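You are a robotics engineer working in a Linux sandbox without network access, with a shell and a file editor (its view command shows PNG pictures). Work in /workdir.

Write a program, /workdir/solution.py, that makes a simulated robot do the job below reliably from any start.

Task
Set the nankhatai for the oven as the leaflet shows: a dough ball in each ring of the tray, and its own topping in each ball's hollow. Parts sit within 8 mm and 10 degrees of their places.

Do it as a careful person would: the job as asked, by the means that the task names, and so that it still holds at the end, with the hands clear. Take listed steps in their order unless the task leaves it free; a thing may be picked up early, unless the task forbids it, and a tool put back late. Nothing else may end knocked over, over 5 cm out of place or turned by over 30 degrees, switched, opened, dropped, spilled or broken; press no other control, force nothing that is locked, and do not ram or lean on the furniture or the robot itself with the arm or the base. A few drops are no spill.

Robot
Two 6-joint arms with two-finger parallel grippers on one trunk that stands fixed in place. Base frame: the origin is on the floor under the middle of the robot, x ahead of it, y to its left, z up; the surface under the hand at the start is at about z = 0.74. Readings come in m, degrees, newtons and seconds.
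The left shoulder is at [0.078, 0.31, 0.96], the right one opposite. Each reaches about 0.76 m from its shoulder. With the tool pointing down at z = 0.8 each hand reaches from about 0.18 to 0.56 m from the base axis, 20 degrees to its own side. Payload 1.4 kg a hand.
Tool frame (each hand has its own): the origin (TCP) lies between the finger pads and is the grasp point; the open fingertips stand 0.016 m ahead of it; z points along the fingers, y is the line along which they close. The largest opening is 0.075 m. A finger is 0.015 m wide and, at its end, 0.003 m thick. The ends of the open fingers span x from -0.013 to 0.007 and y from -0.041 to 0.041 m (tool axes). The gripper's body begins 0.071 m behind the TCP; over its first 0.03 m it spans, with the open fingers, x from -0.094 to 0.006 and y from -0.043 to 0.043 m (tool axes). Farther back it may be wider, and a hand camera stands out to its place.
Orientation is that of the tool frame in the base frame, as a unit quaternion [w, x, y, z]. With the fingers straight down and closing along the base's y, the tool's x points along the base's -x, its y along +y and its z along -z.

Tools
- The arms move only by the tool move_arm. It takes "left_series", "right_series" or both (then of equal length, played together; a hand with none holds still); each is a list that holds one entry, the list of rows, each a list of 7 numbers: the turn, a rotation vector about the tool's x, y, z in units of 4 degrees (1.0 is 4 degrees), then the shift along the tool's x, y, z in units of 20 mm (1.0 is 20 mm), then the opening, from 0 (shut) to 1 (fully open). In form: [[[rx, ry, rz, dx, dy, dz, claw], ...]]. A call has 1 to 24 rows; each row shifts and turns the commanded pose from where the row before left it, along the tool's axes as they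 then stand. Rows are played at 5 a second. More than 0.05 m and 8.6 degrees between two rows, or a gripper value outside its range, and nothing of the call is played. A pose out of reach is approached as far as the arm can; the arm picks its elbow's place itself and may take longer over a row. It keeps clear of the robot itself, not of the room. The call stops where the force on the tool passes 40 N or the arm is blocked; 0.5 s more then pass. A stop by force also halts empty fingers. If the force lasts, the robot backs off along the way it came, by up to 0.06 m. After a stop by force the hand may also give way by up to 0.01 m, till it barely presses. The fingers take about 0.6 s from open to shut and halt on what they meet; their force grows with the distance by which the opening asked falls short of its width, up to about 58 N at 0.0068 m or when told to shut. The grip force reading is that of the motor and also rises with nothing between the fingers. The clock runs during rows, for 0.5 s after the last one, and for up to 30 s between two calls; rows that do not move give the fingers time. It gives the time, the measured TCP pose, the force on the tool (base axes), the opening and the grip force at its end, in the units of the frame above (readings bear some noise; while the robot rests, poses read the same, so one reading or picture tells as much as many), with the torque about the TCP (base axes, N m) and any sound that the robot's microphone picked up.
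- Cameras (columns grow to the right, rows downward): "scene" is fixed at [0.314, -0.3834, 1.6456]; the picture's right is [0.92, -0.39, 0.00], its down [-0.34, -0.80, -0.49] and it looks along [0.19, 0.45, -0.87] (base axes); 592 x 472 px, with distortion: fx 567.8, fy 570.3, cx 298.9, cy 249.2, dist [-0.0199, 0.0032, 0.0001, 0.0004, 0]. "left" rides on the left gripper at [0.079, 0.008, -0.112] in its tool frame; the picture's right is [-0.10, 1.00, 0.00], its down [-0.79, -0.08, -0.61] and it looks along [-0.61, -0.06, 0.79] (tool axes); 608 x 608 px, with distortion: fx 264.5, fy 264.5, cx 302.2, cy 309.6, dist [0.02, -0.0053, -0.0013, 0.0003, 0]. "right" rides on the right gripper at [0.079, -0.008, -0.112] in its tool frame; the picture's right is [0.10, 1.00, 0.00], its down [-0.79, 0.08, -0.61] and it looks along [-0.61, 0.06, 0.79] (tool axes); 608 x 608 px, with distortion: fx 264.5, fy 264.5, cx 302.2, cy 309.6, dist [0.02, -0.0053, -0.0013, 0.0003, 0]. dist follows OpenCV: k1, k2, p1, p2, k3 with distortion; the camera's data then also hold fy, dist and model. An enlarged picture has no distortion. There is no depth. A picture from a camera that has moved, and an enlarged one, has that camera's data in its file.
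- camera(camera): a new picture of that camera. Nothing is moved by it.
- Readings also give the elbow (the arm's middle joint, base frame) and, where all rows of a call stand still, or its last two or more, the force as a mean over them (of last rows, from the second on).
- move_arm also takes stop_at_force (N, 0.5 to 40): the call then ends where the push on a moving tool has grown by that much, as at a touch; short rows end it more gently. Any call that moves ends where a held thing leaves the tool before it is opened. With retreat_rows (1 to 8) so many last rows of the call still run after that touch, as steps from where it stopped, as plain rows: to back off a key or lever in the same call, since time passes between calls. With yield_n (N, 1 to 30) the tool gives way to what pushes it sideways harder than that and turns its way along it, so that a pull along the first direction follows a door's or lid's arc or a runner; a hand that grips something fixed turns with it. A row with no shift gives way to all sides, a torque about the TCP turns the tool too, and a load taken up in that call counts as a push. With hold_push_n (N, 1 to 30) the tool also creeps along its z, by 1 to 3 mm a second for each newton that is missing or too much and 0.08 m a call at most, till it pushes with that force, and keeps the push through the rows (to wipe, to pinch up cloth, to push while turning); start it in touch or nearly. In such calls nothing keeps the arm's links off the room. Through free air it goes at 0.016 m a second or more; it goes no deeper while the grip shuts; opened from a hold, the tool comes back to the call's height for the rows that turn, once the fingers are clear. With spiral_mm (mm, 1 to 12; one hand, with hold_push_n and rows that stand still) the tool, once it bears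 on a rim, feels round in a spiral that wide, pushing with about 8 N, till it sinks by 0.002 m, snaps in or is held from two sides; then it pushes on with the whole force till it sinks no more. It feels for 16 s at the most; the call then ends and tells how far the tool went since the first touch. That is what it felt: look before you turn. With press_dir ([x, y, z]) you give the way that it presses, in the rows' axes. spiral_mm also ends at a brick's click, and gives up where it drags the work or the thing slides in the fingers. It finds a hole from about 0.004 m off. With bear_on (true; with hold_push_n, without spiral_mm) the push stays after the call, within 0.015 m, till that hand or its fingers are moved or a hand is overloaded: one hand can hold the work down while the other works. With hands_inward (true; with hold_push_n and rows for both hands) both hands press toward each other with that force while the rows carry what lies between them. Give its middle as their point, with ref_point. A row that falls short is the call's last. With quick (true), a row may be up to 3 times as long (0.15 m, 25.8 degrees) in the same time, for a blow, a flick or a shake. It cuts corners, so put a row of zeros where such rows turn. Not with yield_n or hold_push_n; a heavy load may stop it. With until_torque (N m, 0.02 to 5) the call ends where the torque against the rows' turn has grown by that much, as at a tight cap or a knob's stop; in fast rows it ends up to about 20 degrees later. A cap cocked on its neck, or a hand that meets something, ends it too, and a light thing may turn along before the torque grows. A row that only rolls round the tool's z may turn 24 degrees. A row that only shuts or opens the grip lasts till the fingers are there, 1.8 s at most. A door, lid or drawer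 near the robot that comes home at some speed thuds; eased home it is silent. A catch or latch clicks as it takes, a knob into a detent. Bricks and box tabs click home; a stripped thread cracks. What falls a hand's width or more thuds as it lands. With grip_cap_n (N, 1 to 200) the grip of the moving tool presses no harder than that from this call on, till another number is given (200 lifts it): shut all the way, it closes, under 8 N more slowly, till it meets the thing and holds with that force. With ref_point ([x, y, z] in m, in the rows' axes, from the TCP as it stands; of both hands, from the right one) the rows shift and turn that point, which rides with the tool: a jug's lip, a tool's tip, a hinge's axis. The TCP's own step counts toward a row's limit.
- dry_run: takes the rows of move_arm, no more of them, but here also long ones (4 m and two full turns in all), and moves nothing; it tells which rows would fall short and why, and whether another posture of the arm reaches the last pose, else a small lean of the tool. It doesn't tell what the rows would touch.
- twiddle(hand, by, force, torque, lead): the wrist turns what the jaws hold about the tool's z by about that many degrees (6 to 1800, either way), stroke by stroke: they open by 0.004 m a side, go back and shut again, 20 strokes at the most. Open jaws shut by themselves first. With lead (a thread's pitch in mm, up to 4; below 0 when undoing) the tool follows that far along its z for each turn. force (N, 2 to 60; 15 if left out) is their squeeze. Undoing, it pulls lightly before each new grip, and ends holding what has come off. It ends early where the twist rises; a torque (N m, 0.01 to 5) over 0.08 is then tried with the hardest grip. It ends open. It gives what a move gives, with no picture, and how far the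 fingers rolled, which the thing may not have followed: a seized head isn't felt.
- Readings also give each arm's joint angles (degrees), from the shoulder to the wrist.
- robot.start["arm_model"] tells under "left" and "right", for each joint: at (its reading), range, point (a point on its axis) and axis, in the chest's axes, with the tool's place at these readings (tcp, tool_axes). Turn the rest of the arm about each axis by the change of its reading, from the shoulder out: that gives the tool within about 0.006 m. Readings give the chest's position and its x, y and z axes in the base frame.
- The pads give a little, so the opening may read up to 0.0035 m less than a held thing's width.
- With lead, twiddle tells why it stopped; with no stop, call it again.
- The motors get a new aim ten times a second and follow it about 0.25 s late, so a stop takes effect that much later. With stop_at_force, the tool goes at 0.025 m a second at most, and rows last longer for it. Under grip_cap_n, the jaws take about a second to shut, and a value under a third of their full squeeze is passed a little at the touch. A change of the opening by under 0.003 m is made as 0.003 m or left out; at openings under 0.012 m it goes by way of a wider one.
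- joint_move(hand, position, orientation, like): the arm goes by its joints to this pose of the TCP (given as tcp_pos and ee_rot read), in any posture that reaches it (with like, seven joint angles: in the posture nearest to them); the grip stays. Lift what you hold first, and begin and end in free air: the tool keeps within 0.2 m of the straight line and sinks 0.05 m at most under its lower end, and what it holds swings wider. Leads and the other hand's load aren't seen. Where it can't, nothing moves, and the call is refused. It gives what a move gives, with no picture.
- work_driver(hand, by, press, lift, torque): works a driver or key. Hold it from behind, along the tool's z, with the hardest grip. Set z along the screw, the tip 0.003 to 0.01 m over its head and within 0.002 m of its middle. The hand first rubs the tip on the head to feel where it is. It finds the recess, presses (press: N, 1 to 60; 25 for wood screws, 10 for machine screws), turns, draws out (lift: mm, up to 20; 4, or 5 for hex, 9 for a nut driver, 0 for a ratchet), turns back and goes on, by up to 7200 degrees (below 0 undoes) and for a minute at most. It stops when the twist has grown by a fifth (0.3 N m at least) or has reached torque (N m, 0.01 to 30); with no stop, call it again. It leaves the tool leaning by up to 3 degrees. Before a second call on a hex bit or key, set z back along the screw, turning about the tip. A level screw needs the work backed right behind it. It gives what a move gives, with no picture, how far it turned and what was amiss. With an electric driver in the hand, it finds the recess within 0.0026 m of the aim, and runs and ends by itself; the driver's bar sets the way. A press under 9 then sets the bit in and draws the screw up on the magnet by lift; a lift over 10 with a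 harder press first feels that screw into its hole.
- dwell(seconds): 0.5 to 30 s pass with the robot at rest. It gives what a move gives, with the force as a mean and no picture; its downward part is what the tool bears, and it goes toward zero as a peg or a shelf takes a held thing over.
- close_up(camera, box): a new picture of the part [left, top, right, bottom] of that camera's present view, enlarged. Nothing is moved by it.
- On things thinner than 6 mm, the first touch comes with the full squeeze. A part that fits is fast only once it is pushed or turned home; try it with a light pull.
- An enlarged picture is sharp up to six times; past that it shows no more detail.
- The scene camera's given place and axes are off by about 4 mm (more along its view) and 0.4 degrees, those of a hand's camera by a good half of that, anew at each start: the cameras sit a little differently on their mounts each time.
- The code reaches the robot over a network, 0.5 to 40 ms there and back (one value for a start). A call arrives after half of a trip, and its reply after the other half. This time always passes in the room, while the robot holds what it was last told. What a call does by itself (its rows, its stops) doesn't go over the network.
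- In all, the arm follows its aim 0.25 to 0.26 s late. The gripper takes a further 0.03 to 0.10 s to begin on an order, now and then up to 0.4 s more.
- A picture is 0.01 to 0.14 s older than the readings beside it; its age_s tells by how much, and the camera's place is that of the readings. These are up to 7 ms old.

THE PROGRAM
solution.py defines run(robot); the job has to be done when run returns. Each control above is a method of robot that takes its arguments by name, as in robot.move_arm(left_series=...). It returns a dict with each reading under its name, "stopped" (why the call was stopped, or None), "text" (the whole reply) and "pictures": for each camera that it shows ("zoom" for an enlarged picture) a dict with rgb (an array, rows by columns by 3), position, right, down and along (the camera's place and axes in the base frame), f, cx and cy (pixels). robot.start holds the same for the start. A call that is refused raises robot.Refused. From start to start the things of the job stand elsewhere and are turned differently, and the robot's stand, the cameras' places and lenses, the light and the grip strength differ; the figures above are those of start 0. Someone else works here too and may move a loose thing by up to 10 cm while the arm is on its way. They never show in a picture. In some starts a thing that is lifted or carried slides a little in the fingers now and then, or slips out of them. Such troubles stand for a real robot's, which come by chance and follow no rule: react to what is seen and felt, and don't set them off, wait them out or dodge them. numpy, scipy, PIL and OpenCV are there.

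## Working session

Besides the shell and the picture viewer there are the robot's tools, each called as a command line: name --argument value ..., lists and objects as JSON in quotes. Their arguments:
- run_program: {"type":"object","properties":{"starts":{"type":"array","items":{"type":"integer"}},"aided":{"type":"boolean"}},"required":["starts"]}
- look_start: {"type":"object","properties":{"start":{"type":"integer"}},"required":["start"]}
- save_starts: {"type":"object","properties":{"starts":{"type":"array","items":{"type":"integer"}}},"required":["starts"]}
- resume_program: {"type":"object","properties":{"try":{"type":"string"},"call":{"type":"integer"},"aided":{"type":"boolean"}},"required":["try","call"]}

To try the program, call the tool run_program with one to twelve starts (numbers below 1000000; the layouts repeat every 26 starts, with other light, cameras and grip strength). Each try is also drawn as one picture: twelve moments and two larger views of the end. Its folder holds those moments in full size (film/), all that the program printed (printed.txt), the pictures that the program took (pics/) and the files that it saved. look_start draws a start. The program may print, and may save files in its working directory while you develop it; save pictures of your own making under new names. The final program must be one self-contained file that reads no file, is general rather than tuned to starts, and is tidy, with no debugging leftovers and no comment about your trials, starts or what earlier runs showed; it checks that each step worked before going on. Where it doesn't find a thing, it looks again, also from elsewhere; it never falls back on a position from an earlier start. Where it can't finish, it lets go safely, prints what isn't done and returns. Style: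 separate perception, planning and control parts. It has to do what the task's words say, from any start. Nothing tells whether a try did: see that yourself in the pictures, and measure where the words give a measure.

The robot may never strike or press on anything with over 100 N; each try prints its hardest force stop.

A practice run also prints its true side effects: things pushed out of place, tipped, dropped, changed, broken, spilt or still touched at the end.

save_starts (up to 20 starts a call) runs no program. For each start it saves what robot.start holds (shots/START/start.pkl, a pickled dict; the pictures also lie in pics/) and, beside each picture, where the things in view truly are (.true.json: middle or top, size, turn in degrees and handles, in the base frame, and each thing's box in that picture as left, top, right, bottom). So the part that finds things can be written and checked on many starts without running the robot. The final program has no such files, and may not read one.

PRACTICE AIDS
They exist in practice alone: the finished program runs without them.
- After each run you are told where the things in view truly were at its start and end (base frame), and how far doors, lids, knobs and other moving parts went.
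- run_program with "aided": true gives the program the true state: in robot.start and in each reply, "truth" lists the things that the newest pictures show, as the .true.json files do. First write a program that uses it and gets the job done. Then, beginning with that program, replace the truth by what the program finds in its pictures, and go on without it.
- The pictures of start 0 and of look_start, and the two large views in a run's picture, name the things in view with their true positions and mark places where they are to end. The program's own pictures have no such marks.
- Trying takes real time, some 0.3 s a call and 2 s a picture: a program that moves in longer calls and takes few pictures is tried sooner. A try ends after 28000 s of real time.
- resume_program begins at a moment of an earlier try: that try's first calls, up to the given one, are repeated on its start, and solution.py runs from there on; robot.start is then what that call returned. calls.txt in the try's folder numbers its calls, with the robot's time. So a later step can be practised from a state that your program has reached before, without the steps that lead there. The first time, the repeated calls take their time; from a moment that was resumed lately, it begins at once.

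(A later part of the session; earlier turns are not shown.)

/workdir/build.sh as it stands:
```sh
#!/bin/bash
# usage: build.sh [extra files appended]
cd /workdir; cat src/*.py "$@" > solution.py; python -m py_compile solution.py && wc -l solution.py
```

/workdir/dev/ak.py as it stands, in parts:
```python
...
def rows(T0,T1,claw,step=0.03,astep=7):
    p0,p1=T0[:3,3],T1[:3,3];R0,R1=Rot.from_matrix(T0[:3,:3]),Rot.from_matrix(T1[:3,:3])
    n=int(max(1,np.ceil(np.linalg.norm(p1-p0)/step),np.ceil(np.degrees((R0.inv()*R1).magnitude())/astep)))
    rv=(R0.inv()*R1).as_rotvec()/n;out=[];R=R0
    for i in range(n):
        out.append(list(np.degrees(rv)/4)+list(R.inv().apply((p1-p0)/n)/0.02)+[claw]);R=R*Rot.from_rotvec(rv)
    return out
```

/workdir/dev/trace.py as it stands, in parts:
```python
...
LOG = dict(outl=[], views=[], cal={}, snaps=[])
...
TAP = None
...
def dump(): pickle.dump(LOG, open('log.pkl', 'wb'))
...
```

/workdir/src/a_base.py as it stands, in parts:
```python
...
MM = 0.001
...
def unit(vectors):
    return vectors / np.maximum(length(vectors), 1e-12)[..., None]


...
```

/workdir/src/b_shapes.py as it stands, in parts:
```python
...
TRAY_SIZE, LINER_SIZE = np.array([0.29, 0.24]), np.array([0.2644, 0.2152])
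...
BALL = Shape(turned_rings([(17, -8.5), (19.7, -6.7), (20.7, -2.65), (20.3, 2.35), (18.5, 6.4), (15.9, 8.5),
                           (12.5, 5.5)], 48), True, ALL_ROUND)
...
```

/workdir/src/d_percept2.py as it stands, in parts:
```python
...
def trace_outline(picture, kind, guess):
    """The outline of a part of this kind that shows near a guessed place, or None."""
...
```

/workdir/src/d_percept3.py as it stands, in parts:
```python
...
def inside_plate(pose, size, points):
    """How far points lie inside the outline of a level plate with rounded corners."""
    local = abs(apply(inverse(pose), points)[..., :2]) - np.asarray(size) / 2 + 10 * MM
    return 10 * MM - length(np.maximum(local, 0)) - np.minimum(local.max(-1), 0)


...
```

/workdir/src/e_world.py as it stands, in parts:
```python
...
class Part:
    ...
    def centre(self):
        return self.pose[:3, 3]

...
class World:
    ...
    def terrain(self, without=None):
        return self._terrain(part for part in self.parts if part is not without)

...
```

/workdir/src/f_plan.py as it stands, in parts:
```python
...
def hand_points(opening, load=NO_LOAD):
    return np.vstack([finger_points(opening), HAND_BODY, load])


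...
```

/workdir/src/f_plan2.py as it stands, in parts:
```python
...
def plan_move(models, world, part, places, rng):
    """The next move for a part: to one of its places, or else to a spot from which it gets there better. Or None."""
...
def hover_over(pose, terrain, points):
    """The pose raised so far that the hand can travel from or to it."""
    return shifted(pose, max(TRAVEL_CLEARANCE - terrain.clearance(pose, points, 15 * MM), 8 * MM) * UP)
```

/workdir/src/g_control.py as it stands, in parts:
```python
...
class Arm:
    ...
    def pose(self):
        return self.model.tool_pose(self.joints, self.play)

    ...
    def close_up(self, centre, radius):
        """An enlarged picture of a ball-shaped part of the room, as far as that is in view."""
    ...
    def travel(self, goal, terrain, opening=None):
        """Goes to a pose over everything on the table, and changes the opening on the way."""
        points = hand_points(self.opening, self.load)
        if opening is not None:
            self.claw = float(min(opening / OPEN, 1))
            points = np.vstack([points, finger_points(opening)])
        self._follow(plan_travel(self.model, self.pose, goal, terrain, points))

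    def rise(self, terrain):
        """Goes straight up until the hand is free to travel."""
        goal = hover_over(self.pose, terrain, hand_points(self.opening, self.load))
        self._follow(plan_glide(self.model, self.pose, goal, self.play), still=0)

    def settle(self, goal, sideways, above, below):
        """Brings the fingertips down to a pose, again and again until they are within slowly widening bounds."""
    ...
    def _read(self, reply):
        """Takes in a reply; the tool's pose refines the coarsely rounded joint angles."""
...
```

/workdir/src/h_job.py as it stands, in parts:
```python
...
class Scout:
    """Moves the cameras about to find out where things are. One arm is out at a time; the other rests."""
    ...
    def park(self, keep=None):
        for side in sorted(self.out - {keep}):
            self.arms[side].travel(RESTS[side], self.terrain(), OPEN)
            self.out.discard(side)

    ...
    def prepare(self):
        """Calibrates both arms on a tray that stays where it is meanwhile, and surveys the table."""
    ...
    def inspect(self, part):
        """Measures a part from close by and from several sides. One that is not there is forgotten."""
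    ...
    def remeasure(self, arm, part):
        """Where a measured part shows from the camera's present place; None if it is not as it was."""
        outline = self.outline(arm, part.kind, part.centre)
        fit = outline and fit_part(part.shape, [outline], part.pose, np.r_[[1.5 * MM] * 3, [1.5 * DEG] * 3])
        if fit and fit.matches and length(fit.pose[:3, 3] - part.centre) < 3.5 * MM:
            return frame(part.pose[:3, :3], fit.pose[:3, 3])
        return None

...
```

```bash
cd /workdir && cat > dev/t_grips3.py <<'E'
import pickle,glob,sys,numpy as np
G=[]
for f in sorted(glob.glob(f'/workdir/runs/{sys.argv[1]}_*/log.pkl')):
    for g in pickle.load(open(f,'rb'))['grips']: g['s']=f.split('start')[1].split('/')[0]; G.append(g)
for key,n in [(('27','rose1'),14),(('31','coco2'),9),(('31','rose3'),13),(('31','rose1'),18),(('29','card2'),24),(('35','coco1'),8),(('27','card2'),23)]:
    l=[g for g in G if (g['s'],g['tag'])==key][:n]
    print(key,' | '.join('%.1f+%.0f%s %.1fs %.1f/%.1f%s'%(g['ask'],g['step'],'m'*g['moving'],g['res'][0][3]-g['pre'][-1][3],g['res'][1][0],(g['res'][0][1]+g['res'][1][1])/2,'S'*g['res'][0][2]) for g in l))
for tag in ('air','ball'):
    T=np.array([g['res'][0][3]-g['pre'][-1][3] for g in G if (g['tag']=='air')==(tag=='air')]);print(tag,{float(k):int(v) for k,v in zip(*np.unique(np.round(T,1),return_counts=True))})
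E
python dev/t_grips3.py 019
```

```text
('27', 'rose1') 40.0+6 1.5s 39.8/0.1 | 38.6+6m 1.7s 38.9/0.9 | 40.0+12 1.0s 39.8/0.4 | 37.9+3 1.4s 36.3/1.6S | 39.3+6m 0.9s 39.4/0.1 | 38.6+6 0.9s 38.5/0.7S | 40.0+6m 1.0s 40.5/0.1 | 38.6+12 0.9s 38.5/0.8 | 37.9+6 0.9s 37.6/0.9S | 40.0+3 0.8s 39.8/0.9 | 37.9+3 1.1s 38.1/1.0S | 40.0+3 0.8s 40.0/0.1 | 39.3+6m 1.1s 38.9/0.5 | 37.9+6m 0.8s 37.0/0.6S
('31', 'coco2') 38.6+6 1.2s 36.9/1.9 | 37.9+3 0.7s 38.1/0.8 | 38.6+6m 1.6s 36.3/2.8 | 38.6+3m 0.7s 38.7/0.1 | 39.3+3 1.2s 39.6/0.1 | 38.6+3 1.3s 38.7/0.1 | 40.0+12 1.0s 39.6/0.1 | 39.3+6m 0.9s 39.6/0.1 | 38.6+3 0.8s 38.7/0.1
('31', 'rose3') 40.0+6 0.9s 39.6/0.5 | 37.9+6 1.5s 37.8/1.6S | 39.3+3 0.7s 39.0/0.4 | 40.0+6m 1.0s 39.9/0.2 | 37.9+3 0.9s 37.2/1.6 | 38.6+6m 0.9s 38.4/0.9 | 40.0+12m 1.9s 39.9/0.0 | 40.0+6 0.9s 39.9/0.6 | 38.6+3 1.0s 36.9/1.1S | 39.3+6 0.9s 39.0/0.6 | 37.9+6 1.0s 38.1/2.2S | 40.0+12m 0.9s 40.2/0.1 | 38.6+12m 0.7s 39.0/0.1
('31', 'rose1') 39.3+6m 1.0s 39.0/0.6 | 40.0+3 0.7s 39.9/0.8 | 39.3+12m 0.9s 39.0/0.8S | 40.0+12m 1.4s 40.2/0.1 | 38.6+3 0.7s 38.4/0.3 | 40.0+12m 0.8s 40.5/0.1 | 40.0+12m 1.0s 40.5/0.2 | 38.6+12 1.0s 38.4/0.7 | 38.6+6 0.8s 38.7/0.5 | 40.0+6 1.0s 39.6/0.2 | 40.0+3 0.7s 39.6/0.1 | 37.9+12 0.7s 37.8/0.9 | 39.3+6 0.9s 39.9/0.1 | 39.3+6 0.7s 39.9/0.1 | 40.0+6m 0.9s 39.9/0.1 | 40.0+3m 1.2s 39.9/0.1 | 37.9+3 1.2s 37.8/0.7 | 38.6+12m 1.6s 39.0/0.1
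('29', 'card2') 38.6+3m 1.3s 37.4/1.2S | 38.6+6m 1.1s 38.8/0.5S | 37.9+12m 0.7s 38.1/1.0 | 40.0+12 1.1s 40.3/0.9 | 39.3+6m 0.9s 39.2/0.6 | 38.6+3 1.0s 38.5/1.0S | 37.9+3m 1.0s 37.8/1.5S | 40.0+12m 0.9s 39.9/0.6 | 40.0+12 0.7s 39.9/0.6 | 39.3+3m 1.0s 38.8/0.4S | 40.0+6 0.9s 40.3/0.4 | 40.0+3m 1.2s 39.9/0.3 | 37.9+3m 0.9s 37.4/1.6S | 40.0+6 0.7s 40.3/1.2 | 40.0+12m 1.7s 39.9/0.2 | 38.6+6m 0.7s 37.1/1.9 | 40.0+12m 0.9s 40.3/0.6 | 40.0+12 0.9s 40.9/0.8 | 37.9+6 1.0s 38.1/1.4 | 39.3+3 1.0s 39.2/0.6S | 40.0+12 0.7s 40.3/7.0 | 37.9+12m 1.0s 36.7/1.9S | 38.6+6m 1.0s 36.7/1.6S | 40.0+6 0.9s 39.9/0.3
('35', 'coco1') 37.9+3 1.5s 36.4/2.0S | 39.3+6 1.2s 39.2/0.3 | 37.9+3 0.8s 36.4/1.6S | 40.0+6 1.0s 40.3/0.1 | 37.9+12 1.1s 36.2/1.3 | 38.6+3m 1.2s 38.2/0.6 | 38.6+12m 0.9s 38.3/0.6 | 40.0+3 0.7s 40.3/0.1
('27', 'card2') 40.0+6m 0.7s 39.8/0.9 | 39.3+12 1.6s 40.3/0.0 | 37.9+3m 1.2s 36.7/1.9 | 37.9+3m 1.3s 38.1/1.7 | 37.9+12m 1.1s 36.5/2.0 | 40.0+6 0.9s 39.6/0.8 | 39.3+3m 1.2s 40.5/0.1 | 39.3+3 1.2s 39.6/0.8 | 40.0+12m 0.7s 40.5/0.1 | 38.6+12m 0.7s 38.7/1.3 | 39.3+6m 1.7s 40.0/0.0 | 39.3+3 1.2s 39.2/0.8 | 37.9+6m 0.9s 36.7/1.6S | 37.9+3 1.2s 38.1/0.9 | 39.3+3m 1.3s 39.2/1.2 | 40.0+3 1.3s 40.0/0.1 | 39.3+6m 1.0s 39.4/1.5 | 39.3+12m 0.9s 39.4/0.9 | 37.9+6m 0.7s 37.6/1.3 | 38.6+3m 0.9s 37.0/1.5 | 37.9+3 1.3s 38.3/0.0 | 38.6+3 1.3s 38.3/0.0 | 39.3+12m 0.9s 39.2/0.1
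air {0.7: 27, 0.8: 6, 0.9: 39, 1.0: 25, 1.1: 3, 1.2: 15, 1.3: 10}
ball {0.7: 143, 0.8: 38, 0.9: 248, 1.0: 90, 1.1: 31, 1.2: 119, 1.3: 58, 1.4: 8, 1.5: 5, 1.6: 14, 1.7: 17, 1.8: 2, 1.9: 1, 2.9: 1, 5.5: 16, 5.6: 9}
```

```bash
cd /workdir && python - <<'E'
import glob,cv2,numpy as np
ims=[]
for s in (6,23):
    f=sorted(glob.glob(f'runs/017_start{s}/pics/*zoom.png'),key=lambda f:int(f.split('/')[-1].split('_')[0]))
    print(s,[x.split('/')[-1] for x in f[:11]])
    ims.append(np.hstack([cv2.resize(cv2.imread(x),(260,260),interpolation=cv2.INTER_AREA) for x in [f[2],f[3],f[4],f[7],f[8],f[9]]]))
cv2.imwrite('viz/a.png',np.vstack(ims))
E
```

```text
6 ['096_zoom.png', '099_zoom.png', '103_zoom.png', '145_zoom.png', '147_zoom.png', '161_zoom.png', '164_zoom.png', '166_zoom.png', '190_zoom.png', '192_zoom.png', '199_zoom.png']
23 ['099_zoom.png', '103_zoom.png', '105_zoom.png', '151_zoom.png', '153_zoom.png', '159_zoom.png', '162_zoom.png', '165_zoom.png', '186_zoom.png', '188_zoom.png', '196_zoom.png']
```

View /workdir/viz/a.png

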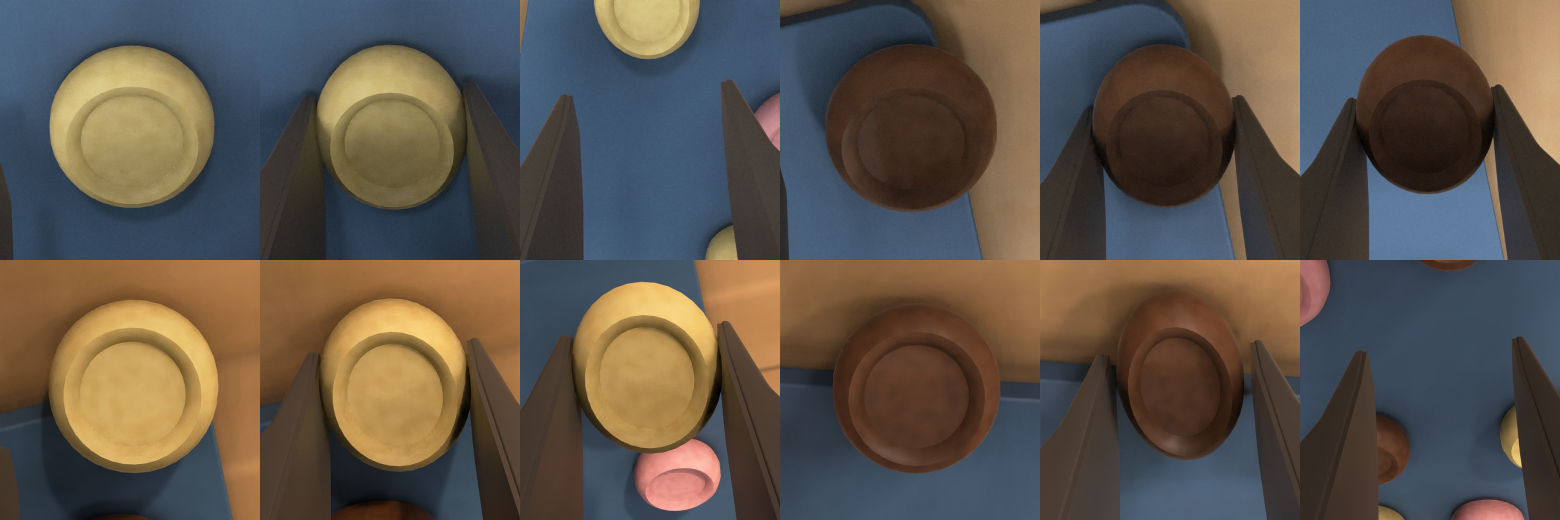

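```bash
cd /workdir && cat > dev/exp10.py <<'E'
def call(arm, rows, **k):
    c = TAP.clock; r = arm.robot.move_arm(**{arm.side + '_series': [rows]}, **k); arm._read(r); arm.claw = rows[-1][6]
    if r['stopped']: arm.aim = arm.joints
    return (round(arm.opening * 1000, 1), r[arm.side + '_grip_force'], bool(r['stopped']), round(r['clock'] - c, 1))
def rest(arm, t=0.5):
    r = arm.robot.dwell(seconds=t); arm._read(r); return (round(arm.opening * 1000, 1), r[arm.side + '_grip_force'], bool(r['stopped']), 0)
def row(w, dz=0): return [0, 0, 0, 0, 0, dz, w / 75]
def width(arm, part):
    o = trace_outline(arm.close_up(part.centre, 0.03), part.kind, part.centre)
    if o is None: return 0
    axis = unit((arm.pose[:3, 1] @ o.plane[:3, :3])[:2]); u = np.sort(o.points @ axis)
    return round(1000 * (u[-2] - u[1]), 2)
V = {'A40': [40], 'B39.2': [39.2], 'C43-40': [43.2, 40], 'D42-39.2': [42.4, 39.2], 'F40.6-37.4': [40.6, 37.4], 'G38.4': [38.4], 'H42-38.4': [41.7, 38.4]}
def goto(s, part):
    w = s.world; models = [a.model for a in s.arms.values()]
    if part not in w.parts: return
    s.inspect(part)
    if not part.exact: return
    mv = plan_move(models, w, part, {}, s.rng)
    if mv is None: return
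    arm = s.arm(mv.side); g = mv.grasp; T = w.terrain()
    arm.travel(hover_over(part.pose @ g.holds, T, hand_points(g.openings)), T, g.openings)
    seen = s.remeasure(arm, part)
    if seen is None: return
    arm.settle(seen @ g.holds, 1.2 * MM, 1.2 * MM, 1.2 * MM); return arm, float(g.widths) * 1000
def _run(robot):
    s = Scout(robot); s.prepare(); w = s.world; LOG['grips'] = []; LOG['rigid'] = []
    balls = sorted([p for p in w.parts if p.shape is BALL], key=lambda p: p.centre[0])
    rng = np.random.default_rng(int(robot.start['left_tcp_pos'][0] * 1e5)); names = list(V); rng.shuffle(names)
    for name, part in zip(names, balls):
        g = goto(s, part)
        if not g: continue
        arm = g[0]; out = []; w0 = width(arm, part)
        for k in range(12):
            res = [call(arm, [row(x)]) for x in V[name]] + [rest(arm)]
            call(arm, [row(50)]); rest(arm); out.append((res, width(arm, part)))
        LOG['grips'].append((name, part.kind, part.centre, w0, out)); dump()
        arm.rise(w.terrain())
    for kind in ('almond', 'cherry'):
        part = min([p for p in w.parts if p.kind == kind and p.score > 0.78 and inside_plate(w.tray, TRAY_SIZE, p.centre) < -0.01 and p.centre[0] > 0.35], key=lambda p: p.centre[0])
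        g = goto(s, part)
        if not g: continue
        arm, W = g
        for k in range(24):
            x = rng.choice([0.5, 1, 1.5, 2, 3]) if k < 14 else W
            LOG['rigid'].append((kind, W, x, call(arm, [row(W - x)], grip_cap_n=200 if k < 14 else 5), rest(arm))); call(arm, [row(W + 9)])
        arm.rise(w.terrain())
    s.park()
E
./build.sh dev/trace.py dev/exp10.py
```

```text
2058 solution.py
```

run_program --starts '[40,42,43,46,48]' --aided true

```text
start 40: the program ran to its end; ended at 949 s after 797 calls; force stops 0; side effects: bt top4 broken; picture: runs/020_start40/film.png
truly, at the start (base frame, m): lined oven tray middle [0.54, 0.125, 0.746], turned -90.0 degrees; cardamom dough ball middle [0.553, 0.413, 0.756], turned -79.0 degrees; whole almond middle [0.433, -0.092, 0.752], turned 159.0 degrees; cardamom dough ball middle [0.63, 0.446, 0.756], turned 110.0 degrees; whole almond middle [0.605, -0.128, 0.752], turned -158.0 degrees; cardamom dough ball middle [0.421, 0.527, 0.756], turned 133.0 degrees; whole almond middle [0.413, -0.264, 0.744], turned 119.0 degrees; rose dough ball middle [0.425, 0.352, 0.756], turned 40.0 degrees; candied cherry middle [0.459, -0.153, 0.755], turned -49.0 degrees; rose dough ball middle [0.493, 0.522, 0.756], turned 169.0 degrees; candied cherry middle [0.441, -0.212, 0.755], turned 117.0 degrees; rose dough ball middle [0.492, 0.405, 0.756], turned -7.0 degrees; candied cherry middle [0.639, -0.204, 0.748], turned -59.0 degrees; cocoa dough ball middle [0.593, 0.511, 0.756], turned 96.0 degrees; pistachio kernel middle [0.562, -0.168, 0.753], turned 92.0 degrees; cocoa dough ball middle [0.43, 0.42, 0.756], turned -15.0 degrees
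truly, at the end (base frame, m): lined oven tray middle [0.54, 0.125, 0.746], turned -90.0 degrees; cardamom dough ball middle [0.552, 0.413, 0.756], turned -74.0 degrees; whole almond middle [0.433, -0.092, 0.752], turned 159.0 degrees; cardamom dough ball middle [0.63, 0.446, 0.756], turned 110.0 degrees; whole almond middle [0.605, -0.128, 0.752], turned -158.0 degrees; cardamom dough ball middle [0.422, 0.527, 0.756], turned 131.0 degrees; whole almond middle [0.414, -0.263, 0.744], turned 121.0 degrees; rose dough ball middle [0.425, 0.352, 0.756], turned 40.0 degrees; candied cherry middle [0.459, -0.153, 0.755], turned -49.0 degrees; rose dough ball middle [0.496, 0.523, 0.756], turned 170.0 degrees; candied cherry middle [0.443, -0.208, 0.755], turned 124.0 degrees; rose dough ball middle [0.491, 0.405, 0.756], turned -7.0 degrees; candied cherry middle [0.639, -0.204, 0.748], turned -59.0 degrees; cocoa dough ball middle [0.593, 0.511, 0.756], turned 96.0 degrees; pistachio kernel middle [0.562, -0.168, 0.753], turned 92.0 degrees; cocoa dough ball middle [0.431, 0.421, 0.756], turned -14.0 degrees

start 42: the program ran to its end; ended at 863 s after 707 calls; force stops 0; side effects: bt top4 broken; picture: runs/020_start42/film.png
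truly, at the start (base frame, m): lined oven tray middle [0.507, 0.25, 0.746], turned -96.0 degrees; cardamom dough ball middle [0.532, 0.542, 0.756], turned -90.0 degrees; whole almond middle [0.484, -0.069, 0.752], turned 84.0 degrees; cardamom dough ball middle [0.626, 0.47, 0.756], turned 88.0 degrees; whole almond middle [0.482, -0.134, 0.752], turned -135.0 degrees; cardamom dough ball middle [0.447, 0.627, 0.756], turned -101.0 degrees; whole almond middle [0.617, -0.04, 0.752], turned 25.0 degrees; rose dough ball middle [0.42, 0.461, 0.756], turned 123.0 degrees; candied cherry middle [0.45, -0.083, 0.755], turned -14.0 degrees; rose dough ball middle [0.533, 0.616, 0.756], turned -90.0 degrees; candied cherry middle [0.441, -0.045, 0.755], turned 124.0 degrees; rose dough ball middle [0.652, 0.545, 0.755], turned 167.0 degrees; candied cherry middle [0.555, -0.175, 0.747], turned -69.0 degrees; cocoa dough ball middle [0.607, 0.615, 0.756], turned -90.0 degrees; pistachio kernel middle [0.512, 0.036, 0.753], turned -14.0 degrees; cocoa dough ball middle [0.458, 0.542, 0.756], turned -90.0 degrees
truly, at the end (base frame, m): lined oven tray middle [0.507, 0.25, 0.746], turned -96.0 degrees; cardamom dough ball middle [0.577, 0.568, 0.756], turned -89.0 degrees; whole almond middle [0.484, -0.069, 0.752], turned 84.0 degrees; cardamom dough ball middle [0.626, 0.47, 0.756], turned 87.0 degrees; whole almond middle [0.483, -0.133, 0.752], turned -135.0 degrees; cardamom dough ball middle [0.448, 0.628, 0.756], turned -101.0 degrees; whole almond middle [0.617, -0.04, 0.752], turned 25.0 degrees; rose dough ball middle [0.421, 0.462, 0.756], turned 123.0 degrees; candied cherry middle [0.45, -0.083, 0.755], turned -14.0 degrees; rose dough ball middle [0.533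, 0.616, 0.756], turned -91.0 degrees; candied cherry middle [0.442, -0.045, 0.755], turned 121.0 degrees; rose dough ball middle [0.656, 0.545, 0.754], turned 166.0 degrees; candied cherry middle [0.555, -0.175, 0.747], turned -69.0 degrees; cocoa dough ball middle [0.607, 0.616, 0.756], turned -89.0 degrees; pistachio kernel middle [0.512, 0.036, 0.753], turned -14.0 degrees; cocoa dough ball middle [0.458, 0.542, 0.756], turned -91.0 degrees

start 43: the program ran to its end; ended at 855 s after 711 calls; force stops 0; side effects: bt round7 broken; picture: runs/020_start43/film.png
truly, at the start (base frame, m): lined oven tray middle [0.54, 0.125, 0.746], turned -90.0 degrees; cardamom dough ball middle [0.535, 0.42, 0.756], turned -90.0 degrees; whole almond middle [0.514, -0.175, 0.752], turned 87.0 degrees; cardamom dough ball middle [0.64, 0.344, 0.756], turned -78.0 degrees; whole almond middle [0.495, -0.233, 0.752], turned 162.0 degrees; cardamom dough ball middle [0.461, 0.494, 0.756], turned -90.0 degrees; whole almond middle [0.541, -0.066, 0.752], turned -33.0 degrees; rose dough ball middle [0.461, 0.346, 0.756], turned -90.0 degrees; candied cherry middle [0.487, -0.031, 0.747], turned 170.0 degrees; rose dough ball middle [0.535, 0.494, 0.756], turned -90.0 degrees; candied cherry middle [0.451, -0.209, 0.755], turned 170.0 degrees; rose dough ball middle [0.609, 0.42, 0.756], turned -90.0 degrees; candied cherry middle [0.553, -0.159, 0.755], turned 7.0 degrees; cocoa dough ball middle [0.631, 0.482, 0.756], turned 99.0 degrees; pistachio kernel middle [0.602, -0.062, 0.753], turned 75.0 degrees; cocoa dough ball middle [0.449, 0.411, 0.756], turned -73.0 degrees
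truly, at the end (base frame, m): lined oven tray middle [0.54, 0.125, 0.746], turned -90.0 degrees; cardamom dough ball middle [0.535, 0.42, 0.756], turned -89.0 degrees; whole almond middle [0.514, -0.175, 0.752], turned 87.0 degrees; cardamom dough ball middle [0.64, 0.344, 0.756], turned -78.0 degrees; whole almond middle [0.495, -0.232, 0.752], turned 163.0 degrees; cardamom dough ball middle [0.461, 0.494, 0.756], turned -90.0 degrees; whole almond middle [0.541, -0.066, 0.752], turned -33.0 degrees; rose dough ball middle [0.462, 0.347, 0.756], turned -90.0 degrees; candied cherry middle [0.487, -0.031, 0.747], turned 170.0 degrees; rose dough ball middle [0.536, 0.494, 0.756], turned -91.0 degrees; candied cherry middle [0.451, -0.209, 0.755], turned 170.0 degrees; rose dough ball middle [0.574, 0.374, 0.756], turned -81.0 degrees; candied cherry middle [0.554, -0.158, 0.755], turned 6.0 degrees; cocoa dough ball middle [0.631, 0.482, 0.756], turned 99.0 degrees; pistachio kernel middle [0.602, -0.062, 0.753], turned 75.0 degrees; cocoa dough ball middle [0.449, 0.411, 0.756], turned -70.0 degrees

start 46: the program ran to its end; ended at 925 s after 790 calls; force stops 0; side effects: bt top4 broken; picture: runs/020_start46/film.png
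truly, at the start (base frame, m): lined oven tray middle [0.513, 0.173, 0.746], turned -89.0 degrees; cardamom dough ball middle [0.535, 0.47, 0.756], turned -90.0 degrees; whole almond middle [0.592, -0.099, 0.752], turned 147.0 degrees; cardamom dough ball middle [0.618, 0.387, 0.756], turned -72.0 degrees; whole almond middle [0.612, -0.134, 0.752], turned 160.0 degrees; cardamom dough ball middle [0.433, 0.557, 0.756], turned -28.0 degrees; whole almond middle [0.49, -0.099, 0.752], turned 7.0 degrees; rose dough ball middle [0.433, 0.408, 0.756], turned 80.0 degrees; candied cherry middle [0.447, -0.115, 0.755], turned 35.0 degrees; rose dough ball middle [0.527, 0.573, 0.756], turned 139.0 degrees; candied cherry middle [0.394, -0.185, 0.748], turned 150.0 degrees; rose dough ball middle [0.609, 0.47, 0.756], turned -90.0 degrees; candied cherry middle [0.527, -0.091, 0.755], turned -114.0 degrees; cocoa dough ball middle [0.609, 0.544, 0.756], turned -90.0 degrees; pistachio kernel middle [0.472, -0.171, 0.753], turned 121.0 degrees; cocoa dough ball middle [0.461, 0.47, 0.756], turned -90.0 degrees
truly, at the end (base frame, m): lined oven tray middle [0.513, 0.173, 0.746], turned -89.0 degrees; cardamom dough ball middle [0.536, 0.47, 0.756], turned -90.0 degrees; whole almond middle [0.593, -0.101, 0.752], turned 147.0 degrees; cardamom dough ball middle [0.619, 0.387, 0.756], turned -72.0 degrees; whole almond middle [0.613, -0.136, 0.752], turned 160.0 degrees; cardamom dough ball middle [0.434, 0.557, 0.756], turned -26.0 degrees; whole almond middle [0.492, -0.098, 0.752], turned 5.0 degrees; rose dough ball middle [0.435, 0.409, 0.756], turned 83.0 degrees; candied cherry middle [0.448, -0.118, 0.755], turned 35.0 degrees; rose dough ball middle [0.53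, 0.574, 0.756], turned 140.0 degrees; candied cherry middle [0.395, -0.182, 0.748], turned 126.0 degrees; rose dough ball middle [0.61, 0.47, 0.756], turned -90.0 degrees; candied cherry middle [0.528, -0.094, 0.755], turned -114.0 degrees; cocoa dough ball middle [0.611, 0.543, 0.756], turned -89.0 degrees; pistachio kernel middle [0.473, -0.174, 0.753], turned 121.0 degrees; cocoa dough ball middle [0.463, 0.471, 0.756], turned -93.0 degrees

start 48: the program ran to its end; ended at 978 s after 796 calls; force stops 0; side effects: none; picture: runs/020_start48/film.png
truly, at the start (base frame, m): lined oven tray middle [0.544, 0.225, 0.746], turned -89.0 degrees; cardamom dough ball middle [0.524, 0.516, 0.756], turned -21.0 degrees; whole almond middle [0.617, 0.038, 0.746], turned 94.0 degrees; cardamom dough ball middle [0.609, 0.446, 0.756], turned -90.0 degrees; whole almond middle [0.493, -0.176, 0.746], turned 1.0 degrees; cardamom dough ball middle [0.435, 0.587, 0.756], turned -107.0 degrees; whole almond middle [0.612, -0.137, 0.752], turned -169.0 degrees; rose dough ball middle [0.438, 0.439, 0.756], turned 137.0 degrees; candied cherry middle [0.492, 0.052, 0.748], turned 173.0 degrees; rose dough ball middle [0.535, 0.594, 0.756], turned -90.0 degrees; candied cherry middle [0.569, -0.152, 0.755], turned -9.0 degrees; rose dough ball middle [0.591, 0.53, 0.756], turned -60.0 degrees; candied cherry middle [0.451, -0.02, 0.755], turned 124.0 degrees; cocoa dough ball middle [0.615, 0.618, 0.756], turned -84.0 degrees; pistachio kernel middle [0.459, -0.095, 0.753], turned 157.0 degrees; cocoa dough ball middle [0.461, 0.52, 0.756], turned -90.0 degrees
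truly, at the end (base frame, m): lined oven tray middle [0.544, 0.225, 0.746], turned -89.0 degrees; cardamom dough ball middle [0.524, 0.516, 0.756], turned -19.0 degrees; whole almond middle [0.617, 0.038, 0.746], turned 94.0 degrees; cardamom dough ball middle [0.609, 0.446, 0.756], turned -90.0 degrees; whole almond middle [0.49, -0.17, 0.744], turned -86.0 degrees; cardamom dough ball middle [0.432, 0.582, 0.756], turned -106.0 degrees; whole almond middle [0.612, -0.137, 0.752], turned -169.0 degrees; rose dough ball middle [0.438, 0.438, 0.756], turned 138.0 degrees; candied cherry middle [0.492, 0.052, 0.748], turned 173.0 degrees; rose dough ball middle [0.535, 0.594, 0.756], turned -89.0 degrees; candied cherry middle [0.569, -0.152, 0.755], turned -9.0 degrees; rose dough ball middle [0.591, 0.531, 0.756], turned -59.0 degrees; candied cherry middle [0.493, -0.055, 0.755], turned 122.0 degrees; cocoa dough ball middle [0.615, 0.618, 0.756], turned -84.0 degrees; pistachio kernel middle [0.459, -0.095, 0.753], turned 157.0 degrees; cocoa dough ball middle [0.462, 0.521, 0.756], turned -91.0 degrees
```

```bash
cd /workdir; ls; ls dev; wc -l src/*.py; cat build.sh; cat dev/exp10.py
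```

```text
__pycache__
build.sh
dev
mont.py
pics
runs
shots
solution.py
src
start0
stats.py
viz
ak.py
cal1.pkl
cal10.pkl
cal2.pkl
calb1.pkl
calb18.pkl
col1.py
col2.py
common.py
data.py
exp1.py
exp10.py
exp2.py
exp3.py
exp4.py
exp5.py
exp6.py
exp7.py
exp8.py
exp9.py
fine.py
fit1.py
fit2.py
fit3.py
fit4.py
fit5.py
fit6.py
fitshape.py
fric.py
kin.py
lin.pkl
look3.py
outl.py
pnp.py
reach.py
runlog.py
t5.py
t5b.py
t5c.py
t_fit.py
t_grips.py
t_grips2.py
t_grips3.py
t_moves.py
t_outl.py
t_over.py
t_plan.py
t_rings.py
t_steps.py
t_surv.py
t_tmp.py
terrain_old.txt
tips.py
tips2.py
tr_all.py
trace.py
traced.pkl
traygeo.py
util.py
v1.py
v2.py
v3.py
v4.py
v5.py
v6.py
  118 src/a_base.py
   68 src/b_shapes.py
  121 src/c_model.py
  181 src/d_percept.py
  230 src/d_percept2.py
  136 src/d_percept3.py
  160 src/e_world.py
  133 src/f_plan.py
  244 src/f_plan2.py
  140 src/g_control.py
  351 src/h_job.py
 1882 total
#!/bin/bash
# usage: build.sh [extra files appended]
cd /workdir; cat src/*.py "$@" > solution.py; python -m py_compile solution.py && wc -l solution.py
def call(arm, rows, **k):
    c = TAP.clock; r = arm.robot.move_arm(**{arm.side + '_series': [rows]}, **k); arm._read(r); arm.claw = rows[-1][6]
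    if r['stopped']: arm.aim = arm.joints
    return (round(arm.opening * 1000, 1), r[arm.side + '_grip_force'], bool(r['stopped']), round(r['clock'] - c, 1))
def rest(arm, t=0.5):
    r = arm.robot.dwell(seconds=t); arm._read(r); return (round(arm.opening * 1000, 1), r[arm.side + '_grip_force'], bool(r['stopped']), 0)
def row(w, dz=0): return [0, 0, 0, 0, 0, dz, w / 75]
def width(arm, part):
    o = trace_outline(arm.close_up(part.centre, 0.03), part.kind, part.centre)
    if o is None: return 0
    axis = unit((arm.pose[:3, 1] @ o.plane[:3, :3])[:2]); u = np.sort(o.points @ axis)
    return round(1000 * (u[-2] - u[1]), 2)
V = {'A40': [40], 'B39.2': [39.2], 'C43-40': [43.2, 40], 'D42-39.2': [42.4, 39.2], 'F40.6-37.4': [40.6, 37.4], 'G38.4': [38.4], 'H42-38.4': [41.7, 38.4]}
def goto(s, part):
    w = s.world; models = [a.model for a in s.arms.values()]
    if part not in w.parts: return
    s.inspect(part)
    if not part.exact: return
    mv = plan_move(models, w, part, {}, s.rng)
    if mv is None: return
    arm = s.arm(mv.side); g = mv.grasp; T = w.terrain()
    arm.travel(hover_over(part.pose @ g.holds, T, hand_points(g.openings)), T, g.openings)
    seen = s.remeasure(arm, part)
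    if seen is None: return
    arm.settle(seen @ g.holds, 1.2 * MM, 1.2 * MM, 1.2 * MM); return arm, float(g.widths) * 1000
def _run(robot):
    s = Scout(robot); s.prepare(); w = s.world; LOG['grips'] = []; LOG['rigid'] = []
    balls = sorted([p for p in w.parts if p.shape is BALL], key=lambda p: p.centre[0])
    rng = np.random.default_rng(int(robot.start['left_tcp_pos'][0] * 1e5)); names = list(V); rng.shuffle(names)
    for name, part in zip(names, balls):
        g = goto(s, part)
        if not g: continue
        arm = g[0]; out = []; w0 = width(arm, part)
        for k in range(12):
            res = [call(arm, [row(x)]) for x in V[name]] + [rest(arm)]
            call(arm, [row(50)]); rest(arm); out.append((res, width(arm, part)))
        LOG['grips'].append((name, part.kind, part.centre, w0, out)); dump()
        arm.rise(w.terrain())
    for kind in ('almond', 'cherry'):
        part = min([p for p in w.parts if p.kind == kind and p.score > 0.78 and inside_plate(w.tray, TRAY_SIZE, p.centre) < -0.01 and p.centre[0] > 0.35], key=lambda p: p.centre[0])
        g = goto(s, part)
        if not g: continue
        arm, W = g
        for k in range(24):
            x = rng.choice([0.5, 1, 1.5, 2, 3]) if k < 14 else W
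            LOG['rigid'].append((kind, W, x, call(arm, [row(W - x)], grip_cap_n=200 if k < 14 else 5), rest(arm))); call(arm, [row(W + 9)])
        arm.rise(w.terrain())
    s.park()
```

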